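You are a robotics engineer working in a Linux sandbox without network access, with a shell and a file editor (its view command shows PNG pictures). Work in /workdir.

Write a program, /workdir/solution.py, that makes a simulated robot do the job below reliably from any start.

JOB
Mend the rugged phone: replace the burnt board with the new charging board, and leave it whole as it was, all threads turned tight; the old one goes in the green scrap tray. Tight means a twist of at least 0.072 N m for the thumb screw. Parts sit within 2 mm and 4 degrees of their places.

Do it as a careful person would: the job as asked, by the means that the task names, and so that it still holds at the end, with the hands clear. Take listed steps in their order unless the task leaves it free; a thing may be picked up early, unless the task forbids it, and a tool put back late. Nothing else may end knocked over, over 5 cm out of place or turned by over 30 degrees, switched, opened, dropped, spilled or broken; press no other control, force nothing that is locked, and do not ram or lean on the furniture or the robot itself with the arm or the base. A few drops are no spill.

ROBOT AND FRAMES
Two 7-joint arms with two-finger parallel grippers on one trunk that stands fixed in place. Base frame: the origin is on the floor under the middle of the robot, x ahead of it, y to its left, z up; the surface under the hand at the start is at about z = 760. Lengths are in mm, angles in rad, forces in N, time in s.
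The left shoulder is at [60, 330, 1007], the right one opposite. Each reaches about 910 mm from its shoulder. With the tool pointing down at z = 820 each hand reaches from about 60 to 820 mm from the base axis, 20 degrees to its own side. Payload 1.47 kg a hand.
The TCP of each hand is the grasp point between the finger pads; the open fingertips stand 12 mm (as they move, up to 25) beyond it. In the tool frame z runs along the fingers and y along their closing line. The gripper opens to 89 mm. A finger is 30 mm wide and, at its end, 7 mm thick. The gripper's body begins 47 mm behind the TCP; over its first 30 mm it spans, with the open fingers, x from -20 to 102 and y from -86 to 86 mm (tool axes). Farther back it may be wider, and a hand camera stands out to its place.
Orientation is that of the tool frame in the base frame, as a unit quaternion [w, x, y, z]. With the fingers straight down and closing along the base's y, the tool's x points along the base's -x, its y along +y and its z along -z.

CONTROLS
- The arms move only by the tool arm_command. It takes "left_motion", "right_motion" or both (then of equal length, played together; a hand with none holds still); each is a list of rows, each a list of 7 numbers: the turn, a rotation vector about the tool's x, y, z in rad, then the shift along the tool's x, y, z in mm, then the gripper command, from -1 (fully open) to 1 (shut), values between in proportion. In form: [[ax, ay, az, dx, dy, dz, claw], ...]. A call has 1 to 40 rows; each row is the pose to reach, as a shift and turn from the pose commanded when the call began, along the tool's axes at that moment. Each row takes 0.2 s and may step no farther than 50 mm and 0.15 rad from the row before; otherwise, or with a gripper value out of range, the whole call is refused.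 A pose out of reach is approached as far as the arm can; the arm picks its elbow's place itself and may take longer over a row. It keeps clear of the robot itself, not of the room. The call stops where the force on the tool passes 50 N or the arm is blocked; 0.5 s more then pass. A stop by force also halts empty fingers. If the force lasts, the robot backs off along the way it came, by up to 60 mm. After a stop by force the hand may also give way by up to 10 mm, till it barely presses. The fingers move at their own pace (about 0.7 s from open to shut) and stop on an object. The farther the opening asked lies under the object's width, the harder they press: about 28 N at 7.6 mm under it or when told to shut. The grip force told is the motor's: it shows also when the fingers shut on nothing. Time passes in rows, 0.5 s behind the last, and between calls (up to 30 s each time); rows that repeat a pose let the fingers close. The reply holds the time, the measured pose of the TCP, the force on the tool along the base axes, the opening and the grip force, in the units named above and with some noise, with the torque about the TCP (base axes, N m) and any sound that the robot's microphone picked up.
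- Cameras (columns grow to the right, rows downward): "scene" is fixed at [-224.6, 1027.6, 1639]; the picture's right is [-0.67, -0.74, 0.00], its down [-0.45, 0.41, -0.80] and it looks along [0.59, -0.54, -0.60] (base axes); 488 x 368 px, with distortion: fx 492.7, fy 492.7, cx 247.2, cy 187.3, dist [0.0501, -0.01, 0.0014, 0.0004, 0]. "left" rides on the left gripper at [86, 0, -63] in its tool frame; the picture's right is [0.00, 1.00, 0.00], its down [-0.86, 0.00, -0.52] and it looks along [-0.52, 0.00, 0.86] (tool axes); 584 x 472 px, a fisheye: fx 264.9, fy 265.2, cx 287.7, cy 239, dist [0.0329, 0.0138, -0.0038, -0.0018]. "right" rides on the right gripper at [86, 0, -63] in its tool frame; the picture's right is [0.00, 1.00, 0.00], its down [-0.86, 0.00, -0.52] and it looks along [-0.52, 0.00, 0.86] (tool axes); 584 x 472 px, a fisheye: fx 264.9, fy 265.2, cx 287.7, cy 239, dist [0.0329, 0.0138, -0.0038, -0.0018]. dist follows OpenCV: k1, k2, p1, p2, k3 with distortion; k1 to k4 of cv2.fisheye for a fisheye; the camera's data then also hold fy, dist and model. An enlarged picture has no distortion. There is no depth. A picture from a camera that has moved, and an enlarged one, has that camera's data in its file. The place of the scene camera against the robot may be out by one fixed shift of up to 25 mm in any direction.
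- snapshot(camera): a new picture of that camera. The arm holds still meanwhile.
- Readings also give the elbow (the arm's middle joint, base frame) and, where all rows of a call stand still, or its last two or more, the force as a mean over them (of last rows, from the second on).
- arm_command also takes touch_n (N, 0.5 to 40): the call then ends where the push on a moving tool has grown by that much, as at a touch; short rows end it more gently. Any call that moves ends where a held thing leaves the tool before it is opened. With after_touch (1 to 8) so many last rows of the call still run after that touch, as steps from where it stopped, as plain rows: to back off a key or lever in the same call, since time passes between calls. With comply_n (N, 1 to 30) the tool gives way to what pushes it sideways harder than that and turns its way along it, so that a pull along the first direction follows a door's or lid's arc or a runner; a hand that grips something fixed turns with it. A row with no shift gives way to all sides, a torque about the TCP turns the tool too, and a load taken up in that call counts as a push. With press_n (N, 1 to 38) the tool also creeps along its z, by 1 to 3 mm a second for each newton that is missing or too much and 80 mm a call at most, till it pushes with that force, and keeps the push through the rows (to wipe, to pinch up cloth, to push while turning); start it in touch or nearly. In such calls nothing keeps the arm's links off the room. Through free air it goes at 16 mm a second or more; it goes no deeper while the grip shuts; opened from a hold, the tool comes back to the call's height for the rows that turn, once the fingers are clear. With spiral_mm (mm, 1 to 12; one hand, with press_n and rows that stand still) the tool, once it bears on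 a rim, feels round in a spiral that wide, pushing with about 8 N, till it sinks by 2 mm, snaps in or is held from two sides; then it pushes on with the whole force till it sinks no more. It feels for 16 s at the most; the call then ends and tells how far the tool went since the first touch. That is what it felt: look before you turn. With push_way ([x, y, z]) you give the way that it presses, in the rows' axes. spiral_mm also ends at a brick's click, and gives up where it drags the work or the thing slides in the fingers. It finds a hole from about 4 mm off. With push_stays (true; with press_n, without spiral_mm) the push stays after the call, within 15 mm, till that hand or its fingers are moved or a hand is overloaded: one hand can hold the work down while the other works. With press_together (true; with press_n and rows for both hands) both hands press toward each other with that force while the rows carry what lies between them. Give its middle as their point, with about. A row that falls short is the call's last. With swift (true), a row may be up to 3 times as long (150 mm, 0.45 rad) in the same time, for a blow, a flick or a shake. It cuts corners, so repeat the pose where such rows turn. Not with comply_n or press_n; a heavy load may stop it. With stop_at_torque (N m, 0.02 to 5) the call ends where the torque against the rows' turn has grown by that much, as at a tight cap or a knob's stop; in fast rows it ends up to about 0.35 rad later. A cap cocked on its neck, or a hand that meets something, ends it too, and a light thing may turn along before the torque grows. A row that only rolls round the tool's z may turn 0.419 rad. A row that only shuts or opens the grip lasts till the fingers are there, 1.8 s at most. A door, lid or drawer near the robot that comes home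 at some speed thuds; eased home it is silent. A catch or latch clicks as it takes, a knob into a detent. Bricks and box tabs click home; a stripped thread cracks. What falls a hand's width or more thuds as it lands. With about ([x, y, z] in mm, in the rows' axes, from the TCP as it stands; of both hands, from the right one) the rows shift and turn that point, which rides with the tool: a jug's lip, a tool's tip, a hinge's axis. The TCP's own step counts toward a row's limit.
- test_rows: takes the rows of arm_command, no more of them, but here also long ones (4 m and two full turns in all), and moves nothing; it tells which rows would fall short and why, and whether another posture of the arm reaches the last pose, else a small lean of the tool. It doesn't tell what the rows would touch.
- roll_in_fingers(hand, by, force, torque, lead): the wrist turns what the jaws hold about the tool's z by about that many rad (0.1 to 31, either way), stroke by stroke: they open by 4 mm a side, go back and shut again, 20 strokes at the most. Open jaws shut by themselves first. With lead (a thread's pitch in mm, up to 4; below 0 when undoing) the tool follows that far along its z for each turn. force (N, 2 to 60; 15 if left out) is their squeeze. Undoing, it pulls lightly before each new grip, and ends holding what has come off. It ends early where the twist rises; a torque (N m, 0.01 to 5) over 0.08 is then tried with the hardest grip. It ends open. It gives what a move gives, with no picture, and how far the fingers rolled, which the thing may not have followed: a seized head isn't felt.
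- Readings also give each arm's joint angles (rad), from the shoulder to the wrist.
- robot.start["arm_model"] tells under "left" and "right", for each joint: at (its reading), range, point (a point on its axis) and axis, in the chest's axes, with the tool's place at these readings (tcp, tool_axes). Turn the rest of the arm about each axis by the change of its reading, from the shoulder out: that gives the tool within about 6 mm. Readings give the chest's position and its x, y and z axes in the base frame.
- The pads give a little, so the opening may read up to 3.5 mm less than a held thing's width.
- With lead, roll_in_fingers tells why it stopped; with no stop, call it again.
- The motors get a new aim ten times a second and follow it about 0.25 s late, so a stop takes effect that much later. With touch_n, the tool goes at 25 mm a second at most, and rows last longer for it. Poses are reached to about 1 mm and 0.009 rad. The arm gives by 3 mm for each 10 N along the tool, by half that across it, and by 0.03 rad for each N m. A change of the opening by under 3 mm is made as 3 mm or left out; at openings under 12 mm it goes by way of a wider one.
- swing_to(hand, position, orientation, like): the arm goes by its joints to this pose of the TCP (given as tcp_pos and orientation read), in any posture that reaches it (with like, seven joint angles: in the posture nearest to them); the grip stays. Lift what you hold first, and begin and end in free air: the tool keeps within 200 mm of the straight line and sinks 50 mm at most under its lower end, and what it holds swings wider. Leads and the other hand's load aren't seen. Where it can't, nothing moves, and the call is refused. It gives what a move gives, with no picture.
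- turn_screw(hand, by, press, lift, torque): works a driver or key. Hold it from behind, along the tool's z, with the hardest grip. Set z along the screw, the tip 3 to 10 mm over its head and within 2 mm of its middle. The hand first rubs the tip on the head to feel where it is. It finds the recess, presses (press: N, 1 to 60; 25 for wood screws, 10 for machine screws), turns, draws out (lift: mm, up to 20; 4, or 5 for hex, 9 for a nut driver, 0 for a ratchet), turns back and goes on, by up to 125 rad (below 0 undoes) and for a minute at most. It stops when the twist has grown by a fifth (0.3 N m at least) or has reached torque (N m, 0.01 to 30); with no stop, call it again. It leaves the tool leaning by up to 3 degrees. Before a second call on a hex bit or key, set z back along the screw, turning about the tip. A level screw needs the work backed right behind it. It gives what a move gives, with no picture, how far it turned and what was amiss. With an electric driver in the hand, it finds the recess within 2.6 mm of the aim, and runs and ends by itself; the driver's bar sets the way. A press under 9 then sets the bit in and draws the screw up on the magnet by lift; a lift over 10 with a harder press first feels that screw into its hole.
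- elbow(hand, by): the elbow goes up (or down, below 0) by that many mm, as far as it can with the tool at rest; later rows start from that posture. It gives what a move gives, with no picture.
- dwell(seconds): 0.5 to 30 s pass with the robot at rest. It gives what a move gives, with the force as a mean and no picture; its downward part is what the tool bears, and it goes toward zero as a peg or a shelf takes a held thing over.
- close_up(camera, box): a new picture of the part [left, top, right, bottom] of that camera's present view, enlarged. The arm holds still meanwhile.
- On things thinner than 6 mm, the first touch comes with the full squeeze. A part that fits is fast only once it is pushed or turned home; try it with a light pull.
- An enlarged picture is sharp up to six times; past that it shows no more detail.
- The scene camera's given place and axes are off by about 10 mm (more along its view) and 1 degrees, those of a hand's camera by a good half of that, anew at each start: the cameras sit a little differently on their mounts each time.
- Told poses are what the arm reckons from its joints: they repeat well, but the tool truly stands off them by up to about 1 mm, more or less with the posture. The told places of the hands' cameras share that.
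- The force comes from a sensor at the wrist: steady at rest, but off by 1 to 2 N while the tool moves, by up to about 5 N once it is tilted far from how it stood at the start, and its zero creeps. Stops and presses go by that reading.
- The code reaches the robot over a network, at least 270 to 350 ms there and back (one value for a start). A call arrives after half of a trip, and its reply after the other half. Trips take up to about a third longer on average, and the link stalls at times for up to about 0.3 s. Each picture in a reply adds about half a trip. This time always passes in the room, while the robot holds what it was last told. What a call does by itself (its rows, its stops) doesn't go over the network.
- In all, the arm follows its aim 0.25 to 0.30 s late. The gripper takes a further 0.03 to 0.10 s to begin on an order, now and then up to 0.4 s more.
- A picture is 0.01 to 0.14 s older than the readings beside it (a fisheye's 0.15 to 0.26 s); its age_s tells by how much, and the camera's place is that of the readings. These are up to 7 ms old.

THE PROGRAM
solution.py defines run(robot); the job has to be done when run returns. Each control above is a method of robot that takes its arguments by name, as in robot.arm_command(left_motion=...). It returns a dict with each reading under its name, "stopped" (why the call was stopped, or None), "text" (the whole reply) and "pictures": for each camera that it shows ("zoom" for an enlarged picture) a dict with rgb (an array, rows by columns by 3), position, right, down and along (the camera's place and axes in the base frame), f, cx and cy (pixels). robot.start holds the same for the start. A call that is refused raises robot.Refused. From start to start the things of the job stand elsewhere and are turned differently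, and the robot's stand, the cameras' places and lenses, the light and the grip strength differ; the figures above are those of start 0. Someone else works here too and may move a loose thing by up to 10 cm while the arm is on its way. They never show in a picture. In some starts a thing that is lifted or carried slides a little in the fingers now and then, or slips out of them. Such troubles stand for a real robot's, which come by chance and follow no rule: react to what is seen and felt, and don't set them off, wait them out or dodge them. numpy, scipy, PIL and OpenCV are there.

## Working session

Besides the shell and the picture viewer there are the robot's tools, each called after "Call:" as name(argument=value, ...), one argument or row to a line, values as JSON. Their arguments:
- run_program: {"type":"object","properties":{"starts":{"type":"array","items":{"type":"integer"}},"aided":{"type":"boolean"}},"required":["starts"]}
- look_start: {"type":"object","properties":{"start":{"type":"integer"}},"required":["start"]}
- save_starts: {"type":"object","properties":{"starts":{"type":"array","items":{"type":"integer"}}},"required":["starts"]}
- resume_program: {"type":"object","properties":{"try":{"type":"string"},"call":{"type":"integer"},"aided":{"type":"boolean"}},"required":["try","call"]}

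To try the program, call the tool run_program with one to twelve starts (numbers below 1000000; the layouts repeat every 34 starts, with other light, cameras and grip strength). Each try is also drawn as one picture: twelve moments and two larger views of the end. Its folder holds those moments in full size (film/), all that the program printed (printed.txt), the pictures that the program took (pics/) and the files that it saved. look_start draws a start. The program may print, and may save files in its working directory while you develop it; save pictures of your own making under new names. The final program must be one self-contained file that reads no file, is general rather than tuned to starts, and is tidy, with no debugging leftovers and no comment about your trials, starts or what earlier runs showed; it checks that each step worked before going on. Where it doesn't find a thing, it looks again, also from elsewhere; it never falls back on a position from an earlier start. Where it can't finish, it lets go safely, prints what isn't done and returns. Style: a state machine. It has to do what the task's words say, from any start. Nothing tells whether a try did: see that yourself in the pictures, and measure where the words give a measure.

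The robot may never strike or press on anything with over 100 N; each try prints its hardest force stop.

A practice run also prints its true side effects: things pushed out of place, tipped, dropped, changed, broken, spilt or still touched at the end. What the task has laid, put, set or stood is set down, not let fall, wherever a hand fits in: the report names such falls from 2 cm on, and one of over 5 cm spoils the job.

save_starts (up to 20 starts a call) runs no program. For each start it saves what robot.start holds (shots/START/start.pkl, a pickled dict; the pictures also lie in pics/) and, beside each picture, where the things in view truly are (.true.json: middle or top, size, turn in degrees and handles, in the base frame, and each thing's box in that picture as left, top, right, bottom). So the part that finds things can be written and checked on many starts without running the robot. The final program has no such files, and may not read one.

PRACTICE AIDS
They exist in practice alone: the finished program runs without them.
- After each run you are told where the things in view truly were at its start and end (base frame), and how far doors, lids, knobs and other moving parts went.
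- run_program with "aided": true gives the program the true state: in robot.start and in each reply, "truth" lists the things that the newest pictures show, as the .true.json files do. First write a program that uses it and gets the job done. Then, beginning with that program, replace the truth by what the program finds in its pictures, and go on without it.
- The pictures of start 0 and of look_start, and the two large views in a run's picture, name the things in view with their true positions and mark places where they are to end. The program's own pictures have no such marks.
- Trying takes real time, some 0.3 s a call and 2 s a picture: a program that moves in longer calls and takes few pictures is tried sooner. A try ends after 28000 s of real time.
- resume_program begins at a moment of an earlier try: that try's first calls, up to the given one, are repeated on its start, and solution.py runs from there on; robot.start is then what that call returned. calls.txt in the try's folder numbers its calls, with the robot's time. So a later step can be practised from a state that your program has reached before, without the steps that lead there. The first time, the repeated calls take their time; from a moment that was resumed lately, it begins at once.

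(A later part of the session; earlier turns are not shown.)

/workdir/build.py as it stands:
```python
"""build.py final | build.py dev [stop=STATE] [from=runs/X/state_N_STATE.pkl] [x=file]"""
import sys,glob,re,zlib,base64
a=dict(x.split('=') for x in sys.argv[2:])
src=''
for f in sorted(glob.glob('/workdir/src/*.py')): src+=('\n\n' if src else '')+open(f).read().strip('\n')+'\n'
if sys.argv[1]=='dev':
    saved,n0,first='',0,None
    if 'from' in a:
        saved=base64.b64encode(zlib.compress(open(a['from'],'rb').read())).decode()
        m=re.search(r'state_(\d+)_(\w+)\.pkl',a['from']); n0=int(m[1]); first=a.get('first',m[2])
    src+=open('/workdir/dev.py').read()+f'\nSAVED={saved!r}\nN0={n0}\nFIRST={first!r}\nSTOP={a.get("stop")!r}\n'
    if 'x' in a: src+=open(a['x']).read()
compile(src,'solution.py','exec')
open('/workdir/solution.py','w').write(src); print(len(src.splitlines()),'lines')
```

```bash
cd /workdir; head -c 29000 src/60_job.py
```

```text
# ---------------------------------------------------------------- the job

class State(Enum):
    SURVEY = "finding the phone, the new board and the scrap tray"
    CALIBRATE = "calibrating the hand cameras"
    FETCH_BOARD = "fetching the new board"
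    SCREWS_OUT = "taking out the thumb screws"
    SHELL_OFF = "taking off the back shell"
    BATTERY_OUT = "taking out the battery"
    SPEAKER_OUT = "taking out the speaker"
    SCRAP_BOARD = "putting the burnt board in the scrap tray"
    BOARD_IN = "fitting the new board"
    SPEAKER_IN = "fitting the speaker"
    BATTERY_IN = "fitting the battery"
    SHELL_ON = "fitting the back shell"
    SCREWS_IN = "starting the thumb screws"
    TIGHTEN = "tightening the thumb screws"
    DONE = "done"


OUTLOOKS = ((640, -550, 1100), (640, -360, 1100), (640, -170, 1100), (620, 20, 1100))
DETOURS = ((0, 0, 0), (-50, 60, 0), (20, -50, -30), (-20, 110, 30))
FROM_ABOVE = pointing_down(np.pi, 0.44)
NUDGES = ((0, 0), (0, 0), (0.7, 0), (-0.7, 0), (0, 0.7), (0, -0.7), (0, 0), (0.7, 0.7), (-0.7, -0.7), (0.7, -0.7),
          (-0.7, 0.7), (1.4, 0), (-1.4, 0))
STEEP = 0.65    # a part that leans more is slid flat before it is taken
TIGHT = 0.12    # N m, well over the 0.072 asked for


class Repair:
    """The state machine. Each state is a method that returns the next state or raises a setback."""

    ATTEMPTS = 10

    def __init__(self, robot):
        self.robot = robot
        self.left, self.right = Hand(robot, "left"), Hand(robot, "right")
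        self.phone = Part("phone", PHONE_PATTERN, 0.9, (105, 56), 35.0)
        self.shell = Part("back shell", SHELL_PATTERN, 1.5, (86, 38), 14.0, (0, 0, 0), 12.0,
                          level_grip(0, -2.7, 16, 30), repeat=8.0)
        self.battery = Part("battery", BATTERY_PATTERN, 1.0, (34, 27), 9.0, (4.1, 0, -2.5), 9.0,
                            level_grip(-3, 6.7, 54, 64), two_way=True)
        self.speaker = Speaker("speaker", SPEAKER_PATTERN, 0.5, (30, 27), 12.0, (56, 0, -2.1), 6.0,
                               level_grip(-3, 6.0, 54, 64), rest=Pose((0, 0, 8.8), rot("y", 0.21)), two_way=True)
        self.old_board = Part("burnt board", OLD_BOARD_PATTERN, 0.6, (12, 24), 6.0, (56, 0, -8.2), 2.5)
        self.new_board = Part("new board", NEW_BOARD_PATTERN, 0.6, (12, 24), 6.0, (56, 0, -8.2), 2.5)
        self.screws = (Screw("upper thumb screw", POSTS[0]), Screw("lower thumb screw", POSTS[1]))
        self.parts = (self.new_board, *self.screws, self.shell, self.battery, self.speaker,
                      self.old_board)               # in the order in which they are moved
        self.tray = self.spare_tray = self.bench = None
        self.overviews, self.sightings = [], []
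        self.scrapper = self.right                  # the hand that takes the burnt board to the tray
        self.phone_measured = False
        self.surveys = 0

    def run(self, state=State.SURVEY):
        setbacks = Counter()
        while state is not State.DONE:
            try:
                state = self.step(state)
            except (Setback, self.robot.Refused) as trouble:
                print(f"While {state.value}: {trouble}")
                setbacks[state] += 1
                if setbacks[state] == self.ATTEMPTS:
                    break
                state = getattr(trouble, "back_to", None) or state
        self.withdraw()
        left_over = [later.value for later in list(State)[list(State).index(state):-1]]
        print("Not done: " + "; ".join(left_over) if left_over else "The phone is mended.")

    def step(self, state):
        for hand in (self.left, self.right):
            if hand.load:
                self.park(hand)
            elif hand.stuck:
                hand.retire()
        return getattr(self, state.name.lower())()

    def withdraw(self):
        """Sets down whatever is held, if need be right where it is, and takes both hands clear."""
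        for hand in (self.left, self.right):
            for action in (self.park, self.let_down, Hand.retire):
                try:
                    if bool(hand.load) != (action is Hand.retire):
                        action(hand)
                except (Setback, self.robot.Refused) as trouble:
                    print(f"While withdrawing: {trouble}")

    # ------------------------------------------------------------ states

    def survey(self):
        hand = self.right
        self.left.retire()
        hand.retire()
        self.overviews, self.sightings, self.tray = [], [], None
        hand.opening, hand.mount = 12.0, Pose()
        for outlook in self.outlooks():
            hand.travel(hand.looking_from(outlook, FROM_ABOVE), CLEAR)
            view = hand.snapshot()
            self.overviews.append(view)
            guess = search(view, SHELL_PATTERN, Pose((*outlook[:2], PHONE_TOP)), 260, ALL_ROUND, 3.0)[0][1]
            self.sight_shell(hand, guess, self.sightings)
            self.tray = find_tray(view, outlook, 330) or self.tray
        if not self.sightings or not self.tray:
            raise Setback("the phone or the scrap tray is not in sight")
        self.shell.pose = self.sightings[-1][1].at_height(PHONE_TOP).level_frame()
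        return State.CALIBRATE

    def calibrate(self):
        self.calibrate_right()
        self.phone.pose = self.shell.pose
        self.map_bench()
        self.calibrate_left()
        return State.FETCH_BOARD

    def fetch_board(self):
        """The spare tray is beyond the right hand's reach, so the left one brings the board over."""
        board = self.new_board
        board.grip = BOARD_END_GRIPS[0]
        self.right.retire()
        self.locate(self.left, board)
        self.spare_tray = self.spare_tray or board.pose @ Pose((36, 0, 0))
        if not (board.lies_on_table() and self.right_reaches(board.pose, board.grip)):
            self.take(self.left, board)
            self.park(self.left)
        self.left.retire()
        return State.SCREWS_OUT

    def screws_out(self):
        if not self.shell.berth:
            self.plan_berths()
        for screw in self.screws:
            if screw.fast:
                self.unscrew(screw)
                self.park(self.right)
            self.find_standing(screw)
        return State.SHELL_OFF

    def shell_off(self):
        self.take_out(self.shell)
        return State.BATTERY_OUT

    def battery_out(self):
        self.take_out(self.battery)
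        return State.SPEAKER_OUT

    def speaker_out(self):
        self.take_out(self.speaker)
        return State.SCRAP_BOARD

    def scrap_board(self):
        board, hand = self.old_board, self.scrapper
        board.pose = board.pose or self.phone.pose @ board.seat
        board.grip = self.board_grip()
        (self.right if hand is self.left else self.left).retire()
        self.locate(hand, board)
        if not self.in_tray(board):
            self.take(hand, board)
            self.set_down(hand, self.carry_to_tray(hand))
            self.locate(hand, board)
            if not self.in_tray(board):
                raise Setback("the burnt board does not lie in the tray")
        self.left.retire()
        return State.BOARD_IN

    def board_in(self):
        board, needed = self.new_board, self.board_grip()
        if not self.right_reaches(board.pose, needed, 8):
            board.grip = BOARD_END_GRIPS[0]
            if not self.right_reaches(board.pose, board.grip, 8):
                raise Setback("the new board lies beyond the right hand's reach", State.FETCH_BOARD)
            self.locate(self.right, board)
            self.take(self.right, board)
            board.grip = needed
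            self.park(self.right)
        board.grip = needed
        self.put_in(board)
        return State.SPEAKER_IN

    def speaker_in(self):
        self.put_in(self.speaker)
        return State.BATTERY_IN

    def battery_in(self):
        self.put_in(self.battery)
        return State.SHELL_ON

    def shell_on(self):
        self.put_in(self.shell)
        return State.SCREWS_IN

    def screws_in(self):
        hand = self.right
        for screw in self.screws:
            if not screw.fast:
                self.measure_closed_phone()
                self.find_standing(screw)
                self.take(hand, screw)
                self.start_screw(screw)
                screw.fast, screw.undone = True, THREAD
        return State.TIGHTEN

    def tighten(self):
        hand = self.right
        for screw in self.screws:
            if screw.tight:
                continue
            self.straddle(screw)
            while screw.undone > 5 and not self.stroke(screw, screw.undone - 4, stop_at_torque=0.07):
                pass
            hand.roll(hand.roll_left(-1), regrip=AROUND_HEAD)
            screw.tight = any(self.holds_torque(screw) for _ in range(4))
            self.leave_screw()
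            if not screw.tight:
                screw.undone = THREAD
                raise Setback(f"the {screw.name} does not come tight")
        return State.DONE

    # ------------------------------------------------------------ getting ready

    def calibrate_right(self):
        """Works out how the right camera truly sits, from the views of the shell so far and two close ones."""
        hand, shell, sightings = self.right, self.shell, list(self.sightings)
        hand.mount, shell.pose, _ = solve_mount(sightings, SHELL_PATTERN, shell.pose, LEVEL)
        inward = np.append(hand.shoulder[:2] - shell.pose.p[:2], 0)
        over = shell.pose.p + 20 * inward / np.linalg.norm(inward) + 85 * UP
        hand.opening = OPEN
        for yaw in (-1.9, -0.4):
            hand.travel(Pose(over, pointing_down(yaw)), CLEAR)
            if not self.sight_shell(hand, shell.pose, sightings):
                raise Setback("the phone is not where it was seen", State.SURVEY)
        hand.mount, shell.pose, miss = solve_mount(sightings, SHELL_PATTERN, shell.pose, LEVEL)
        if miss > 0.45:
            raise Setback("the views of the phone do not agree", State.SURVEY)
        hand.retire()

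    def map_bench(self):
        views = [View(view.picture, self.right.mount, view.tool, view.width) for view in self.overviews]
        self.tray = find_tray(views[-1], self.tray.p, 40) or self.tray
        self.bench = Bench(views, self.phone.pose, [(self.phone.pose, self.phone.size), (self.tray, TRAY_SIZE)])
        found = [search(view, SPARE_PATTERN, Pose(view.camera.p + (100, 130, 0)).at_height(TABLE + 17), 300,
                        ALL_ROUND, 2.0)[0] for view in views[-2:]]
        self.new_board.pose = max(found, key=lambda match: match[0])[1]

    def calibrate_left(self):
        """Works out how the left camera truly sits, from one view of the shell."""
        hand, shell, sightings = self.left, self.shell, []
        for lean in np.radians(np.arange(0, 70, 5)):
            axes = pointing_down(np.pi + hand.bearing(shell.pose.p) + 0.35, lean)
            outlook = hand.looking_from(shell.pose.p - 280 * (axes @ hand.eye.R[:, 2]), axes)
            if hand.reaches(outlook, 15):
                break
        hand.go(Pose((380, 120, 1000), outlook.R), outlook)
        if not self.sight_shell(hand, shell.pose, sightings):
            raise Setback("the left camera does not see the phone", State.SURVEY)
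        hand.mount = solve_mount(sightings, SHELL_PATTERN, shell.pose, FIXED)[0]

    # ------------------------------------------------------------ screws

    def unscrew(self, screw):
        """Turns a screw out of its thread and lifts it."""
        hand = self.right
        self.straddle(screw)
        if screw.undone >= THREAD:
            self.unbind(screw)
        while screw.undone < THREAD - 3.5:
            self.stroke(screw, -THREAD)
        for _ in range(3):
            hand.grip(AROUND_HEAD)
            idle = hand.weigh()
            self.stroke(screw, -THREAD)
            if not hand.is_held_down(idle, 2.5):
                screw.fast = False
                hand.load, hand.held_by, hand.hold = screw, screw.grip, screw.grip.pose.inv()
                return hand.rise(8, pace=3)
        self.leave_screw()
        raise Setback(f"the {screw.name} is still in its thread")

    def unbind(self, screw):
        """Frees a screw that has dropped back into its thread, or that is too stiff for the usual grip."""
        hand = self.right
        self.stroke(screw, 3.5)
        hand.read(self.robot.roll_in_fingers(hand=hand.side, by=-1.5, force=60, torque=2 * TIGHT))
        screw.undone = 0.0

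    def find_standing(self, screw):
        """Measures a loose screw from its gripping side, after standing it on the table again if it has toppled."""
        hand = self.right
        for _ in range(14):
            before = screw.pose
            self.locate(hand, screw)
            if screw.stance in (STANDING, HEAD_DOWN):
                screw.pose = self.faced_clear(screw)
            change = before.inv() @ screw.pose
            if np.linalg.norm(change.p) > 6 or change.angle > 0.3:
                continue
            if not self.can_take(screw, screw.grip):
                self.bring_round(screw)
            elif screw.stance is not STANDING:
                self.turn_up(screw)
            elif screw.lies_on_table():
                return
            else:
                self.take(hand, screw)
                self.park(hand)
        raise Setback(f"the {screw.name} does not stay standing")

    def faced_clear(self, screw):
        """An upright screw's pose, turned no more than the wrist and the things beside the fingers ask for."""
        def clearance(pose):
            grasp = pose @ screw.grip.pose
            rim = grasp([(x, y, 0) for x in (-15, 15) for y in (-25, 0, 25)])
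            gap = min(gaps(*known, point).max() for known in self.known_things(screw, False) for point in rim)
            return min(gap, 3) if self.right.turns_to(grasp) else -np.inf

        turns = sorted(np.radians(np.arange(-180, 180, 22.5)), key=abs)
        return max((screw.pose @ Pose(R=rot("z", turn)) for turn in turns), key=clearance)

    def can_take(self, screw, grip):
        return self.right_reaches(screw.pose, grip, 6) and self.right.turns_to(screw.pose @ grip.pose)

    def bring_round(self, screw):
        """Moves a screw to where its usual grip will do, taking it from another side or with a leaning hand."""
        usual = screw.grip
        grip = next((grip for grip in screw.other_grips() if self.can_take(screw, grip)), None)
        if not grip:
            return self.drag_clear(self.right, screw)
        try:
            screw.grip = grip
            self.take(self.right, screw)
        finally:
            screw.grip = usual
        self.park(self.right)

    def turn_up(self, screw):
        """Turns a toppled screw by up to a quarter turn towards standing.

        The hand has to lie flat for that, so it is done at the table's front edge, with the wrist beyond it.
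        """
        hand, lean = self.right, min(screw.stance.tilt, np.pi / 2)
        stance = LYING if screw.stance is HEAD_DOWN else STANDING
        x, y, _ = self.bench.edge_spot(screw.pose.p, hand.shoulder, self.known_things(screw))
        goal = Pose.level(x, y, TABLE + stance.height, np.pi)
        self.take(hand, screw)
        self.carry(hand, goal)
        upright, target = hand.aim, goal @ Pose(R=rot("y", lean)) @ hand.hold.inv()
        try:
            hand.go(target.moved(35 * UP), pace=10)
            self.set_down(hand, target, goal)
            screw.assume(stance)
        except Setback:
            self.bench.rule_out(goal.p)
            raise
        finally:
            hand.go(upright.at_height(CLEAR), pace=15)
        hand.retire()

    def start_screw(self, screw):
        """Sets the held screw on its post, here and there round the middle, till the thread takes it."""
        hand, seat = self.right, self.phone.pose @ screw.seat
        self.carry(hand, seat)
        idle = hand.weigh()
        for nudge in NUDGES:
            if not any(nudge):
                self.remeasure_hold(hand)
            high = self.lower_onto(seat @ Pose((*nudge, 0)))
            if high < -3:
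                break
            if high < 2 and hand.is_held_down(idle, 1.7):
                return self.release(hand, seat)
        hand.rise(25, pace=4)
        raise Setback(f"the {screw.name} does not take its thread")

    def screw_grip(self, screw):
        """Where the TCP belongs on a screw that is in the phone."""
        sunk = LEAD * np.clip(THREAD - screw.undone, 0, THREAD)
        return (self.phone.pose @ screw.seat @ screw.grip.pose).p - sunk * UP

    def straddle(self, screw):
        hand = self.right
        self.measure_closed_phone()
        hand.opening = AROUND_HEAD
        grip = Pose(self.screw_grip(screw), pointing_down(self.phone.pose.yaw))
        hand.travel(grip.moved(22 * UP), grip.p[2] + 22)
        if hand.move(grip, pace=4, touch_n=4):
            hand.rise(40)
            raise Setback(f"the fingers met something over the {screw.name}")

    def stroke(self, screw, angle, **options):
        """Winds the wrist back and turns a screw by up to an angle (above 0 does it up); tells if it was stopped."""
        hand, way = self.right, np.sign(angle)
        hand.roll(hand.roll_left(-way), regrip=AROUND_HEAD)
        before = hand.heading(hand.aim, hand.wrist)
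        grip = Pose(self.screw_grip(screw), pointing_down(before))
        error = grip.inv() @ hand.aim
        if np.linalg.norm(error.p) > 0.45 or error.angle > 0.008:
            hand.move(grip, pace=5)
        angle = way * min(abs(angle), abs(hand.roll_left(way)))
        stopped = hand.roll(angle, LEAD * angle, regrip=ON_HEAD, **options)
        if abs(hand.width - HEAD) > 2.5:
            self.leave_screw()
            raise Setback(f"the fingers missed the {screw.name}")
        screw.undone -= before - hand.heading(hand.pose, hand.wrist)
        return bool(stopped)

    def holds_torque(self, screw):
        """Does up the screw in the fingers; tells whether it stood the torque while hardly turning."""
        hand = self.right
        reply = self.robot.roll_in_fingers(hand=hand.side, by=max(screw.undone, 0) / 2 + 6, torque=TIGHT, lead=PITCH)
        stopped, rolled = hand.read(reply) or "", abs(reply["fingers rolled"])
        screw.undone -= rolled
        return "rose to the torque" in stopped and rolled < 1

    def leave_screw(self):
        self.right.grip(AROUND_HEAD)
        self.right.rise(24)

    # ------------------------------------------------------------ the phone's parts

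    def take_out(self, part):
        part.pose = part.pose or self.phone.pose @ part.seat
        self.locate(self.right, part)
        if not part.lies_on_table():
            self.follow_phone(part)
            self.take(self.right, part)
            self.park(self.right)

    def follow_phone(self, part):
        """Takes the phone's place from a part that was just seen in it, unless the part only lies on top."""
        implied = part.pose @ part.seat.inv()
        if abs(implied.p[2] - PHONE_TOP) < 3 and implied.tilt < 0.05:
            self.phone.pose = implied.at_height(PHONE_TOP).level_frame()

    def put_in(self, part):
        if not self.phone_measured:
            self.measure_phone()
        self.locate(self.right, part)
        self.take(self.right, part)
        self.phone_measured = False
        self.insert(part)
        if part is not self.shell:
            self.measure_phone()
        self.locate(self.right, part)
        error = (self.phone.pose @ part.seat).inv() @ part.pose
        if np.linalg.norm(error.p[:2]) > 1.4 or abs(error.p[2]) > 1.0 or error.angle * max(part.size) > 1.5:
            raise Setback(f"the {part.name} does not sit in its place")

    def insert(self, part):
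        """Lowers the held part into its place, feeling round for the opening if it lands on a rim."""
        hand, seat = self.right, self.phone.pose @ part.seat
        self.carry(hand, seat)
        for _ in range(3):
            self.remeasure_hold(hand)
            high = self.lower_onto(seat)
            if high > part.leeway:
                high -= hand.feel_round(3, 4)
            if -3 < high < part.leeway:
                return self.release(hand, seat)
            hand.rise(part.entry + 6 - min(high, part.entry), pace=3)
        hand.rise(20, pace=4)
        raise Setback(f"the {part.name} does not go in")

    def lower_onto(self, seat):
        """Lowers the held part till it touches; tells how far over its seat it then is."""
        hand = self.right
        target = seat @ hand.hold.inv()
        rim = target.moved(hand.load.entry * UP)
        if not hand.move(rim.moved(5.5 * UP), rim.moved(3 * UP), pace=2.5, touch_n=5):
            hand.move(target.moved(-4 * UP), pace=1.2, touch_n=4)
        hand.check_load()
        return hand.pose.p[2] - target.p[2]

    def board_grip(self):
        """The grip whose lean lets the right hand reach the board's place in the phone."""
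        usual, other = BOARD_END_GRIPS
        return usual if self.right_reaches(self.phone.pose @ self.new_board.seat, usual, 17) else other

    def measure_closed_phone(self):
        self.locate(self.right, self.shell)
        self.follow_phone(self.shell)

    def measure_phone(self):
        """Measures the open phone by its main board and its two brass posts."""
        hand, phone = self.right, self.phone
        hand.opening = max(hand.opening, 55)
        for back in (0, 120, 220):
            if back:
                hand.go(self.over_phone(back))
                phone.pose = self.hunt(hand, phone, back) or phone.pose
                phone.pose = phone.pose.at_height(PHONE_TOP).level_frame()
            hand.travel(self.over_phone(0), CLEAR - 10)
            views = [hand.close_up(phone.pose((x, 0, -5)), radius) for x, radius in ((-64, 32), (77, 14))]
            pose, agreement = fit(views, PHONE_PATTERN, phone.pose, LEVEL, (3, 2, 1.2, 0.6))
            if agreement > 0.7:
                phone.pose, self.phone_measured = pose, True
                return
        raise Setback("the phone is not in sight")

    def over_phone(self, extra):
        return self.within_reach(self.right, self.phone.pose @ Pose((20, 0, 68 + extra), pointing_down(0)))

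    # ------------------------------------------------------------ the scrap tray

    def in_tray(self, board):
        corners = (self.tray.inv() @ board.pose)(raised(rectangle(-12, 12, -24, 24), 0))
        return (np.abs(corners[:, :2]) < TRAY_ROOM + 7).all() and corners[:, 2].max() < -5

    def carry_to_tray(self, hand):
        """Carries the held board over the tray, which is measured afresh there; gives the pose to lay it down."""
        target = self.place_in_tray(hand)
        for _ in range(3):
            self.carry_to(hand, target)
            self.remeasure_hold(hand)
            self.look_at_tray(hand)
            before, target = target, self.place_in_tray(hand)
            if np.linalg.norm(target.p - before.p) < 30:
                self.carry_to(hand, target)
                return target
        raise Setback("the scrap tray does not stay in its place")

    def look_at_tray(self, hand):
        for higher, reach in ((0, 30), (70, 130), (110, 200)):
            if higher:
                hand.go(self.within_reach(hand, hand.aim.moved(higher * UP)), pace=30)
            tray = find_tray(hand.snapshot(), self.tray.p, reach)
            if tray:
                self.tray = tray
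                return
        raise Setback("the scrap tray is not in sight")

    def place_in_tray(self, hand):
        """A tool pose that lays the held board on the tray's floor with the fingers clear of the walls."""
        half = hand.width / 2
        fingers = np.array([(x, side * (half + out), tip_length(hand.width) - up)
                            for x in (-15, 15) for side in (-1, 1) for out, up in ((11, 0), (15, 24))])
        board = hand.hold(raised(rectangle(-12, 12, -24, 24), -6))
        options = []
        for lean in np.radians(np.arange(0, 41, 4)):
            for yaw in np.radians(np.arange(90, 271, 10)):
                axes = pointing_down(yaw, lean)
                points = np.vstack([fingers, board]) @ axes.T @ self.tray.R
                low, high = points.min(0), points.max(0)
                spare = TRAY_ROOM - (high - low)[:2] / 2
                inward = (hand.shoulder - self.tray.p) @ self.tray.R
                middle = np.clip(inward[:2], -1, 1) * np.maximum(spare - 14, 0) - (low + high)[:2] / 2
                target = Pose(self.tray((*middle, TRAY_FLOOR - TRAY_RIM - low[2])), axes)
                if spare.min() > 5 and hand.reaches(target.moved(45 * UP), 10):
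                    askew = abs(wrap(yaw - np.pi - hand.bearing(target.p)))
                    options.append(((target @ hand.hold).tilt + 0.15 * askew - 0.02 * min(spare.min(), 14), target))
        if not options:
            self.scrapper = self.left if hand is self.right else self.right
            raise Setback(f"the scrap tray is beyond the {hand.side} hand's reach")
        return min(options, key=lambda option: option[0])[1]

    # ------------------------------------------------------------ seeing

    def sight_shell(self, hand, guess, sightings):
        """Adds a view of the shell, if it is there. To a camera that is not calibrated it may seem higher or lower."""
        view = hand.close_up(guess.p, 95)
        for higher in (0, 10, -10):
            pose = self.shell.match(view, guess.moved(higher * UP), 30, EITHER_WAY)
            if pose and abs(pose.p[2] - PHONE_TOP) < 35 and pose.tilt < 0.08:
                sightings.append((view, pose))
                return True
        return False

    def hunt(self, hand, part, reach, around=None):
        """Looks round a point, or the place where a part was last seen, from where the hand is."""
        x, y, z = part.pose.p if around is None else around
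        frame = Pose((x, y, z if part is self.phone else TABLE + part.height + 8))
        others = [other for other in self.parts if other is not part and other.pose]
        return part.seek(hand.close_up, frame, reach, others)

    def locate(self, hand, part):
        """Takes the hand over a part and measures it. If it is gone, searches from farther and farther off."""
        for back in (0, 110, 210, None)[min(part.misses // 2, 2):]:
            if back is None:
                part.pose = self.search_bench(hand, part)
            elif back:
                hand.go(self.backed_off(hand, part, back))
                pose = self.hunt(hand, part, back + 20)
                if not pose:
                    continue
                part.pose = pose
            hand.opening = self.grasp_of(hand, part)[1].opening
            hand.travel(self.backed_off(hand, part, 0), CLEAR - 15)
            view = hand.close_up(part.pose.p, max(part.radius, 18) + 8)
            pose = part.measure(view, part.pose, 8) or self.hunt(hand, part, 45)
            if pose:
                part.pose = pose
                return
        raise Setback(f"the {part.name} is not in sight")

    def search_bench(self, hand, part):
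        """Searches for a part with the right hand's camera from each outlook over the bench."""
        self.left.retire()
        part.misses = 0
        for x, y, z in sorted(self.outlooks(), key=lambda outlook: abs(outlook[1] - part.pose.p[1])):
            self.right.opening = 12.0
            self.right.travel(self.right.looking_from(np.array((x, y, z)), FROM_ABOVE), CLEAR)
            for ahead in (-70, 130):
                pose = self.hunt(self.right, part, 170, (x + ahead, y + (120 if y > 0 else 0), PHONE_TOP))
                if pose:
                    if hand is self.left:
                        self.right.retire()
                    return pose
        raise Setback(f"the {part.name} is nowhere in sight")

    def outlooks(self):
        """A row of places for the camera over the bench, which is another one each time."""
        self.surveys += 1
        return np.add(OUTLOOKS, DETOURS[(self.surveys - 1) % len(DETOURS)])

    # ------------------------------------------------------------ handling

    def grasp_of(self, hand, part):
        """The tool's pose for taking a part where it lies, and the grip."""
        lying = part.settled()
        if hand is self.right:
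            return lying @ part.grip.pose, part.grip
        half_turn = Pose(R=rot("z", np.pi if (lying.p - hand.shoulder) @ lying.R[:, 1] < 0 else 0))
        for lean in np.radians(np.arange(27.5, 50, 2.5)):
            grip = board_side_grip(lean, (0, -9, -9, 9)[part.snags % 4])
            grasp = lying @ half_turn @ grip.pose
            if hand.reaches(grasp, 12) and hand.reaches(grasp.moved(55 * UP), 12):
                break
        return grasp, grip

    def backed_off(self, hand, part, extra):
        """A pose over a part's grasp from which the camera sees it."""
        return self.with
```

```bash
cd /workdir; tail -c +29001 src/60_job.py; cat src/90_run.py
```

```text
in_reach(hand, self.grasp_of(hand, part)[0].moved(52 * UP).nudged([0, 0, -extra, 0, 0, 0]))

    def within_reach(self, hand, pose):
        for _ in range(40):
            if hand.reaches(pose):
                break
            pose = pose.moved(0.01 * (hand.shoulder - pose.p) * (1, 1, 0))
        return pose

    def right_reaches(self, pose, grip, spare=25):
        return self.right.reaches((pose @ grip.pose).moved(60 * UP), spare)

    def take(self, hand, part):
        """Takes a part that was just measured and lifts it a little."""
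        grasp, grip = self.grasp_of(hand, part)
        if part.pose.tilt > STEEP or not hand.reaches(grasp.moved(36 * UP), 2):
            self.drag_clear(hand, part)
            raise Setback(f"the {part.name} lay too steep or too far off to be taken")
        hand.go(grasp.moved(36 * UP))
        if not hand.move(grasp.moved(5 * UP), pace=8, touch_n=6):
            hand.sink(5, touch=4, pace=1.5)
        if hand.pose.p[2] > grasp.p[2] + 2.5:
            hand.rise(40)
            part.snags += 1
            if part.snags % 2 == 0:
                self.drag_clear(hand, part)
            raise Setback(f"the fingers met something beside the {part.name}")
        hand.grip(grip.width - 12)
        if abs(hand.width - grip.width) > 2.5:
            hand.grip(grip.opening)
            hand.rise(40)
            part.misses += 1
            raise Setback(f"the fingers missed the {part.name}")
        hold = hand.pose.inv() @ part.settled()
        hand.load, hand.held_by, hand.hold = part, grip, Pose(hold.p * (1, 0, 1), hold.R)
        part.snags = part.misses = 0
        hand.rise(12, pace=3)

    def drag_clear(self, hand, part):
        """Slides a part that is hemmed in, steep or out of reach to a better place, with the shut fingertips."""
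        if np.linalg.norm(part.pose.p - self.phone.pose(part.seat.p)) < 4:
            return
        grasp = self.grasp_of(hand, part)[0]
        shift = self.way_off(part)
        if shift is None:
            shift = self.way_to_room(hand, part, grasp)
        axes = grasp.R
        if part.pose.tilt > STEEP or not hand.reaches(grasp.moved(60 * UP)):
            axes = pointing_down(np.pi + hand.bearing(grasp.p), 0.45)
        tip = axes @ (-15 * (axes[2, 0] > 0.1), 0, tip_length(0))
        hand.opening = 0.0
        above = part.pose.at_height(max(part.pose.p[2] + 26, PHONE_TOP + 5)).p
        hand.travel(Pose(above - tip, axes), CLEAR - 15)
        if hand.sink(above[2] - TABLE - 1.5, touch=3, pace=2):
            hand.drag(shift)
            part.pose = part.pose.moved(shift)
        hand.rise(40)

    def way_off(self, part):
        """A short shift for a part that lies on or in something, another one at each try; None if it does not."""
        thing, size = min(self.known_things(part), key=lambda known: gaps(*known, part.pose.p).max())
        outside = gaps(thing, size, part.pose.p)
        if outside.max() > 0:
            return None
        way = thing.R[:, outside.argmax()] * np.sign(thing.inv()(part.pose.p)[outside.argmax()])
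        if thing is self.spare_tray:
            way = -thing.R[:, 1] * np.sign(thing.R[0, 1])
        elif thing is self.tray:
            way = -way
        return 22 * rot("z", (0, 0, np.pi / 2, -np.pi / 2)[part.snags // 2 % 4]) @ (way * (1, 1, 0))

    def way_to_room(self, hand, part, grasp):
        """The shift to a good place nearby where there is room for the fingers and the hand reaches."""
        free, merit = self.bench.spots(part.room, part.pose.yaw, self.known_things(part, False))
        shifts = ((self.bench.points - part.pose.p) * (1, 1, 0))[free]
        lengths = np.linalg.norm(shifts, axis=1)
        merit = (merit - 20 * self.bench.clutter_from(part.pose.p))[free] - 10 * lengths
        best = np.argmax(merit - 1e4 * (lengths < 20) - 1e4 * ~hand.reaches(grasp.moved(shifts + 60 * UP), 20))
        return shifts[best] * min(1, 130 / lengths[best])

    def known_things(self, but=None, with_room=True):
        things = [(part.pose, part.room if with_room else part.size)
                  for part in (self.phone, *self.parts) if part.pose and part is not but]
        return things + [(pose, size) for pose, size in ((self.tray, TRAY_SIZE), (self.spare_tray, (75, 50))) if pose]

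    def carry(self, hand, goal):
        self.carry_to(hand, goal @ hand.hold.inv())

    def carry_to(self, hand, target):
        """Carries the held part low over the bench till the tool stands above a target."""
        part = hand.load
        ceiling = PHONE_TOP + (22 if hand is self.left or part in self.screws else 8)
        if self.bench.crosses_clutter(hand.pose.p, target.p, part.radius + 25, self.known_things()):
            ceiling = PHONE_TOP + 45
        height = ceiling + part.height - (target.R @ hand.hold.p)[2]
        hand.travel(target.at_height(height), height, pace=30)

    def remeasure_hold(self, hand):
        """Looks at how the part now sits in the fingers."""
        view = hand.close_up(hand.pose(hand.hold.p), hand.load.radius + 10)
        pose = hand.load.measure(view, hand.pose @ hand.hold, 10, HELD)
        if pose:
            hand.hold = hand.pose.inv() @ pose

    def best_berth(self, hand, part, tool, hold):
        """The best place, as (merit, pose), where a part that is held like this can be set down and taken again."""
        others = [other for other in self.parts if other is not part and other.berth]
        taken, options = self.known_things(part) + [(other.berth, other.room) for other in others], []
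        places, home = self.bench.points, self.phone.pose(part.seat.p)
        cost = 0.7 * sum(np.linalg.norm(places - end, axis=2) for end in (tool.p, home))
        cost += 0.9 * np.abs(places[..., 0] - self.bench.front - part.from_edge) + 2 * self.bench.clutter_from(home)
        for other in others:
            if self.parts.index(other) < self.parts.index(part):
                cost += peril(part, home, places, other, other.berth.p)
            else:
                cost += peril(other, self.phone.pose(other.seat.p), other.berth.p, part, places)
        for yaw in np.radians(np.arange(-180, 180, 22.5)):
            free, merit = self.bench.spots(part.room + 6, yaw, taken)
            goals = Pose(places[free], rot("z", yaw)) @ part.rest
            tools = (goals @ hold.inv(), goals @ part.grip.pose)
            usable = hand.reaches(tools[0].moved(60 * UP), 12) & self.right_reaches(goals, part.grip)
            usable &= hand.turns_to(tools[0]) & self.right.turns_to(tools[1]) & (goals.p[:, 1] < self.tray.p[1])
            merit = (merit - cost)[free] - 40 * np.linalg.norm(tools[0].R - tool.R)
            if usable.any():
                best = np.argmax(np.where(usable, merit, -np.inf))
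                options.append((merit[best], Pose(goals.p[best], goals.R)))
        if not options:
            raise Setback(f"there is no place for the {part.name}")
        return max(options, key=lambda option: option[0])

    def plan_berths(self):
        """Reserves a place for each part that comes out, giving first choice to the largest or to the last ones."""
        self.old_board.berth, plans = self.tray, []
        for order in ((self.shell, *self.screws, self.speaker, self.battery),
                      (self.speaker, self.battery, *self.screws, self.shell)):
            total = 0
            for part in order:
                part.berth = None
            for part in order:
                grasp = self.phone.pose @ part.seat @ part.grip.pose
                merit, part.berth = self.best_berth(self.right, part, grasp, part.grip.pose.inv())
                total += merit
            plans.append((total, {part: part.berth for part in order}))
        for part, berth in max(plans, key=lambda plan: plan[0])[1].items():
            part.berth = berth

    def park(self, hand):
        goal = hand.load.berth = self.best_berth(hand, hand.load, hand.pose, hand.hold)[1]
        try:
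            self.carry(hand, goal)
            self.remeasure_hold(hand)
            self.set_down(hand, goal @ hand.hold.inv(), goal)
        except Setback:
            if hand.load:
                self.bench.rule_out(goal.p)
            raise

    def set_down(self, hand, target, goal=None):
        """Lowers the held part onto the surface at a tool pose and lets go."""
        leeway = 4.5 + self.bench.refusals
        touched = hand.move(target.moved(8 * UP), pace=8, touch_n=4)
        hand.check_load()
        if not (touched or hand.sink(16, touch=3, pace=1.5)) or hand.pose.p[2] > target.p[2] + leeway:
            hand.rise(40)
            raise Setback(f"there is no level footing for the {hand.load.name}")
        self.release(hand, goal or hand.pose @ hand.hold)

    def let_down(self, hand):
        """Lowers the held part onto whatever is under it and lets go."""
        if not hand.sink(hand.pose.p[2] - TABLE, touch=4, pace=4):
            raise Setback(f"there is nothing under the {hand.load.name}")
        self.release(hand, hand.pose @ hand.hold)

    def release(self, hand, place):
        hand.load.pose, hand.load = place, None
        hand.grip(hand.held_by.opening)
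        hand.rise(52, pace=15)
def run(robot):
    Repair(robot).run()
```

```bash
cd /workdir; ls runs/040_start159/*.pkl | grep state; grep -n "STATE\|SETBACK\|While\|DROP" runs/040_start159/log.txt | tail -20 | cut -c1-200; ls runs/040_start164/*.pkl | grep state; cat dev.py | head -80
```

```text
runs/040_start159/state_000_SURVEY.pkl
runs/040_start159/state_020_CALIBRATE.pkl
runs/040_start159/state_031_FETCH_BOARD.pkl
runs/040_start159/state_049_SCREWS_OUT.pkl
runs/040_start159/state_119_SHELL_OFF.pkl
runs/040_start159/state_129_SHELL_OFF.pkl
runs/040_start159/state_134_BATTERY_OUT.pkl
runs/040_start159/state_149_SPEAKER_OUT.pkl
runs/040_start159/state_164_SCRAP_BOARD.pkl
runs/040_start159/state_184_BOARD_IN.pkl
runs/040_start159/state_210_SPEAKER_IN.pkl
runs/040_start159/state_220_SPEAKER_IN.pkl
runs/040_start159/state_294_SPEAKER_IN.pkl
runs/040_start159/state_364_SPEAKER_IN.pkl
runs/040_start159/state_434_SPEAKER_IN.pkl
runs/040_start159/state_504_SPEAKER_IN.pkl
runs/040_start159/state_574_SPEAKER_IN.pkl
runs/040_start159/state_644_SPEAKER_IN.pkl
runs/040_start159/state_714_SPEAKER_IN.pkl
runs/040_start159/state_784_SPEAKER_IN.pkl
440:STATE SPEAKER_IN after call 210
459:SETBACK Setback the speaker slipped out of the fingers
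460:STATE SPEAKER_IN after call 220
853:SETBACK Setback the speaker is nowhere in sight
854:STATE SPEAKER_IN after call 294
1242:SETBACK Setback the speaker is nowhere in sight
1243:STATE SPEAKER_IN after call 364
1632:SETBACK Setback the speaker is nowhere in sight
1633:STATE SPEAKER_IN after call 434
2019:SETBACK Setback the speaker is nowhere in sight
2020:STATE SPEAKER_IN after call 504
2411:SETBACK Setback the speaker is nowhere in sight
2412:STATE SPEAKER_IN after call 574
2803:SETBACK Setback the speaker is nowhere in sight
2804:STATE SPEAKER_IN after call 644
3191:SETBACK Setback the speaker is nowhere in sight
3192:STATE SPEAKER_IN after call 714
3581:SETBACK Setback the speaker is nowhere in sight
3582:STATE SPEAKER_IN after call 784
3969:SETBACK Setback the speaker is nowhere in sight
runs/040_start164/state_000_SURVEY.pkl
runs/040_start164/state_020_CALIBRATE.pkl
runs/040_start164/state_031_FETCH_BOARD.pkl
runs/040_start164/state_041_FETCH_BOARD.pkl
runs/040_start164/state_048_SCREWS_OUT.pkl
runs/040_start164/state_117_SHELL_OFF.pkl
runs/040_start164/state_132_BATTERY_OUT.pkl
runs/040_start164/state_147_SPEAKER_OUT.pkl
runs/040_start164/state_162_SCRAP_BOARD.pkl
runs/040_start164/state_185_BOARD_IN.pkl
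runs/040_start164/state_211_SPEAKER_IN.pkl
runs/040_start164/state_221_SPEAKER_IN.pkl
runs/040_start164/state_237_SPEAKER_IN.pkl
runs/040_start164/state_311_SPEAKER_IN.pkl
runs/040_start164/state_381_SPEAKER_IN.pkl
runs/040_start164/state_451_SPEAKER_IN.pkl
runs/040_start164/state_475_SPEAKER_IN.pkl
runs/040_start164/state_503_BATTERY_IN.pkl
runs/040_start164/state_526_SHELL_ON.pkl
runs/040_start164/state_544_SCREWS_IN.pkl


# ================================================================ DEV HARNESS (not part of the final program)
import pickle as _pk, time as _time, traceback as _tb
_LOG = open('log.txt', 'a', buffering=1)
np.set_printoptions(precision=2, suppress=True, linewidth=220)
def log(*a): print(*a, file=_LOG)
def ps(p): return 'None' if p is None else '%s yaw %.2f tilt %.2f' % (p.p, np.degrees(p.yaw), np.degrees(p.tilt))
def six(m): return '%s %s' % (m.p, np.degrees(Rotation.from_matrix(m.R).as_rotvec()))
class Spy:
    def __init__(s, robot):
        s._r = robot; s.start = robot.start; s.Refused = robot.Refused; s.n = N0; s.truth = {}
    def __getattr__(s, name):
        def call(**kw):
            try: rep = getattr(s._r, name)(**kw)
            except s._r.Refused as e:
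                log('  REFUSED', name, e); raise
            s.n += 1
            if s.n > N0 + 1200: raise RuntimeError('too many calls')
            h = kw.get('hand') or kw.get('camera') or ('left' if 'left_motion' in kw else 'right')
            if 'pictures' in rep and rep['pictures'] and name in ('snapshot', 'close_up'):
                pic = list(rep['pictures'].values())[0]
                _pk.dump({'pic': pic, 'hand': h}, open('p%03d.pkl' % s.n, 'wb'))
                log('  #%d %s %s' % (s.n, name, kw.get('box', '')))
            else:
                rows = kw.get(h + '_motion'); opt = {k: v for k, v in kw.items() if not k.endswith('_motion')}
                ex = {k: v for k, v in rep.items() if not k.startswith(('left', 'right', 'chest', 'head')) and k not in ('pictures', 'truth', 'text', 'time_s', 'stopped')}
                log('  #%d t%.0f %s %s%s %s -> %s F%s Mz %.2f w%.1f/%.0f j7 %.2f %s %s' % (s.n, rep['time_s'], h[0], name if not rows else '%dr' % len(rows), np.array(rows[-1]) if rows else '', opt or '',
                    rep[h + '_tcp_pos'], rep.get(h + '_mean force', rep[h + '_ft_force']), rep[h + '_moment'][2], rep[h + '_width'], rep[h + '_finger_force'], rep[h + '_joint angles'][6], (rep['stopped'] or '')[:150].replace('the force on the tool changed by as much as', 'F'), ex or ''))
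                odd = [l for l in rep['text'].split('\n') if not l.startswith(('left', 'right', 'chest', 'head', 'time_s', 'stopped in row', 'truth'))]
                if odd: log('      TEXT', ' | '.join(odd)[:400])
                if rows and len(rows) > 5 and np.linalg.norm(rows[-1][3:6]) > 90 or odd: log('      JOINTS', rep[h + '_joint angles'], rep[h + '_elbow'])
            t = rep.get('truth')
            if t:
                for x in (t['things'] if isinstance(t, dict) else t):
                    if 'centre' in x and any(k in x['name'] for k in ('board', 'speaker', 'battery', 'shell', 'screw', 'phone', 'tray')):
                        key = x['name'] + (str(int(x['centre'][1] // 60)) if 'screw' in x['name'] else '')
                        val = (x['centre'], x.get('yaw'), x.get('tilt'))
                        if s.truth.get(key) != val: s.truth[key] = val; log('      TRUE', x['name'], *val)
            return rep
        return call
def _plain(o):
    if isinstance(o, Pose): return ('POSE', o.p.tolist(), o.R.tolist())
    if isinstance(o, np.ndarray): return ('ARR', o.tolist(), str(o.dtype))
    if isinstance(o, Part): return ('PART', o.name)
    if isinstance(o, (list, tuple)): return ('SEQ', [_plain(x) for x in o])
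    if isinstance(o, (np.floating, np.integer)): return o.item()
    return o
def _dump(job):
    d = {}
    for k, v in vars(job).items():
        if k == 'scrapper': continue
        if isinstance(v, Hand): d[k] = {a: _plain(getattr(v, a)) for a in ('mount', 'eye', 'opening', 'load', 'hold', 'pose', 'width', 'wrist', 'twisted', 'aim', 'readings', 'force', 'at_rest')}; d[k]['lens'] = {a: _plain(b) for a, b in v.lens.items() if a != 'rgb'}
        elif isinstance(v, Part): d[k] = {a: _plain(getattr(v, a)) for a in ('pose', 'berth') if hasattr(v, a)}
        elif k == 'screws': d['SCREWS'] = [{a: _plain(b) for a, b in vars(x).items() if a in ('pose', 'berth', 'fast', 'tight', 'undone')} | {'tilt': x.stance.tilt} for x in v]
        elif isinstance(v, Bench): d[k] = {a: _plain(b) for a, b in vars(v).items()}
        elif k in ('tray', 'spare_tray', 'free', 'tight', 'phone_measured'): d[k] = _plain(v)
        elif False: d[k] = ('RAW', [({a: (cv2.imencode('.jpg', np.asarray(b), [1, 93])[1].tobytes() if a == 'rgb' else np.asarray(b).tolist()) for a, b in x.picture.items()}, _plain(x.tool), float(x.width)) for x in v])
        elif k == 'undone': d[k] = ('RAW', {a: float(b) for a, b in v.items()})
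    return d
def _load(job, d):
    parts = {p.name: p for p in job.parts}
    def back(o):
        if isinstance(o, tuple):
            return {'RAW': lambda: o[1], 'POSE': lambda: Pose(o[1], o[2]), 'ARR': lambda: np.array(o[1], o[2]), 'PART': lambda: parts[o[1]], 'SEQ': lambda: [back(x) for x in o[1]]}[o[0]]()
        return o
    for k, v in d.items():
        if k == 'SCREWS':
            for x, y in zip(job.screws, v):
                for a, b in y.items(): setattr(x, a, back(b))
                x.assume(min((STANDING, LEANING, LYING, HEAD_DOWN), key=lambda s: abs(s.tilt - y.get('tilt', 0))))
            continue
        if k == 'bench': job.bench = Bench.__new__(Bench)
            for a, b in v.items():
                if a == 'lens': b = {x: back(y) for x, y in b.items()}; b['rgb'] = np.zeros((472, 584, 3), np.uint8); setattr(getattr(job, k), a, b)
                else: setattr(getattr(job, k), a, back(b))
        else: setattr(job, k, back(v))
def _fix(job):
    job.overviews = [View({**p, 'rgb': cv2.imdecode(np.frombuffer(p['rgb'], np.uint8), 1)}, job.right.mount, Pose(*t[1:]), w) for p, t, w in job.overviews]
```

```bash
cd /workdir; rm -rf src_041; cp -r src src_041; python3 build.py dev from=runs/040_start159/state_220_SPEAKER_IN.pkl stop=BATTERY_IN
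```

```text
2025 lines
```

Call:
resume_program(
  try="040_start159",
  call=220,
  aided=true,
)

```text
start 159: the program ran to its end; ended at 1966 s after 495 calls; force stops 0; side effects: none; picture: runs/042_start159/film.png
truly, at the start (base frame, mm): phone holder middle [539.0, -305.0, 769.0], turned -81.0 degrees; rugged phone middle [539.0, -305.0, 783.0], turned -81.0 degrees; charging board middle [686.0, 88.0, 774.0], turned -85.0 degrees; back shell middle [539.0, -305.0, 794.0], turned -81.0 degrees; thumb screw middle [527.0, -229.0, 797.0], turned -81.0 degrees; thumb screw middle [551.0, -381.0, 797.0], turned -81.0 degrees; green scrap tray top [516.0, 58.0, 764.0], turned -109.0 degrees; scrap tray middle [516.0, 58.0, 772.0], turned -109.0 degrees; red cloth middle [609.0, -518.0, 786.0], its own corners [[618.0, -439.0, 762.0], [630.0, -522.0, 775.0], [559.0, -587.0, 760.0], [539.0, -621.0, 812.0]], 22% lying open; screw dish middle [715.0, -375.0, 767.0], turned -90.0 degrees; spare part tray middle [683.0, 52.0, 767.0], turned -85.0 degrees
truly, at the end (base frame, mm): phone holder middle [539.0, -305.0, 769.0], turned -81.0 degrees; rugged phone middle [539.0, -305.0, 783.0], turned -81.0 degrees; charging board middle [548.0, -360.0, 784.0], turned -81.0 degrees; speaker box middle [534.0, -411.0, 777.0], turned -73.0 degrees; thick battery middle [470.0, -136.0, 764.0], turned -90.0 degrees; back shell middle [539.0, -506.0, 774.0], turned 154.0 degrees; thumb screw middle [635.0, -190.0, 768.0], turned 165.0 degrees; thumb screw middle [643.0, -254.0, 768.0], turned 161.0 degrees; burnt board middle [510.0, 57.0, 767.0], turned -180.0 degrees; green scrap tray top [516.0, 58.0, 764.0], turned -109.0 degrees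; rugged phone leaflet middle [613.0, 437.0, 893.0], turned -107.0 degrees; red cloth middle [612.0, -521.0, 773.0], its own corners [[618.0, -430.0, 777.0], [637.0, -522.0, 761.0], [558.0, -587.0, 760.0], [569.0, -597.0, 811.0]], 22% lying open
truly, parts that move: temperature dial turns from 0 (shut) to 120 (open) degrees: 0 at the start, 0 to 0 on the way, 0 at the end; warming plate switch turns from -12 (shut) to 12 (open) degrees: -12 at the start, -12 to -12 on the way, -12 at the end; charger switch turns from -12 (shut) to 12 (open) degrees: -12 at the start, -12 to -12 on the way, -12 at the end
While fitting the speaker: the speaker is not in sight
While fitting the speaker: the speaker is not in sight
While fitting the speaker: the speaker is not in sight
While fitting the speaker: the speaker is not in sight
While fitting the speaker: the speaker is not in sight
While fitting the speaker: the speaker is not in sight
While fitting the speaker: the speaker is not in sight
While fitting the speaker: the speaker is not in sight
While fitting the speaker: the speaker is not in sight
While fitting the speaker: the speaker is not in sight
Not done: fitting the speaker; fitting the battery; fitting the back shell; starting the thumb screws; tightening the thumb screws
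```

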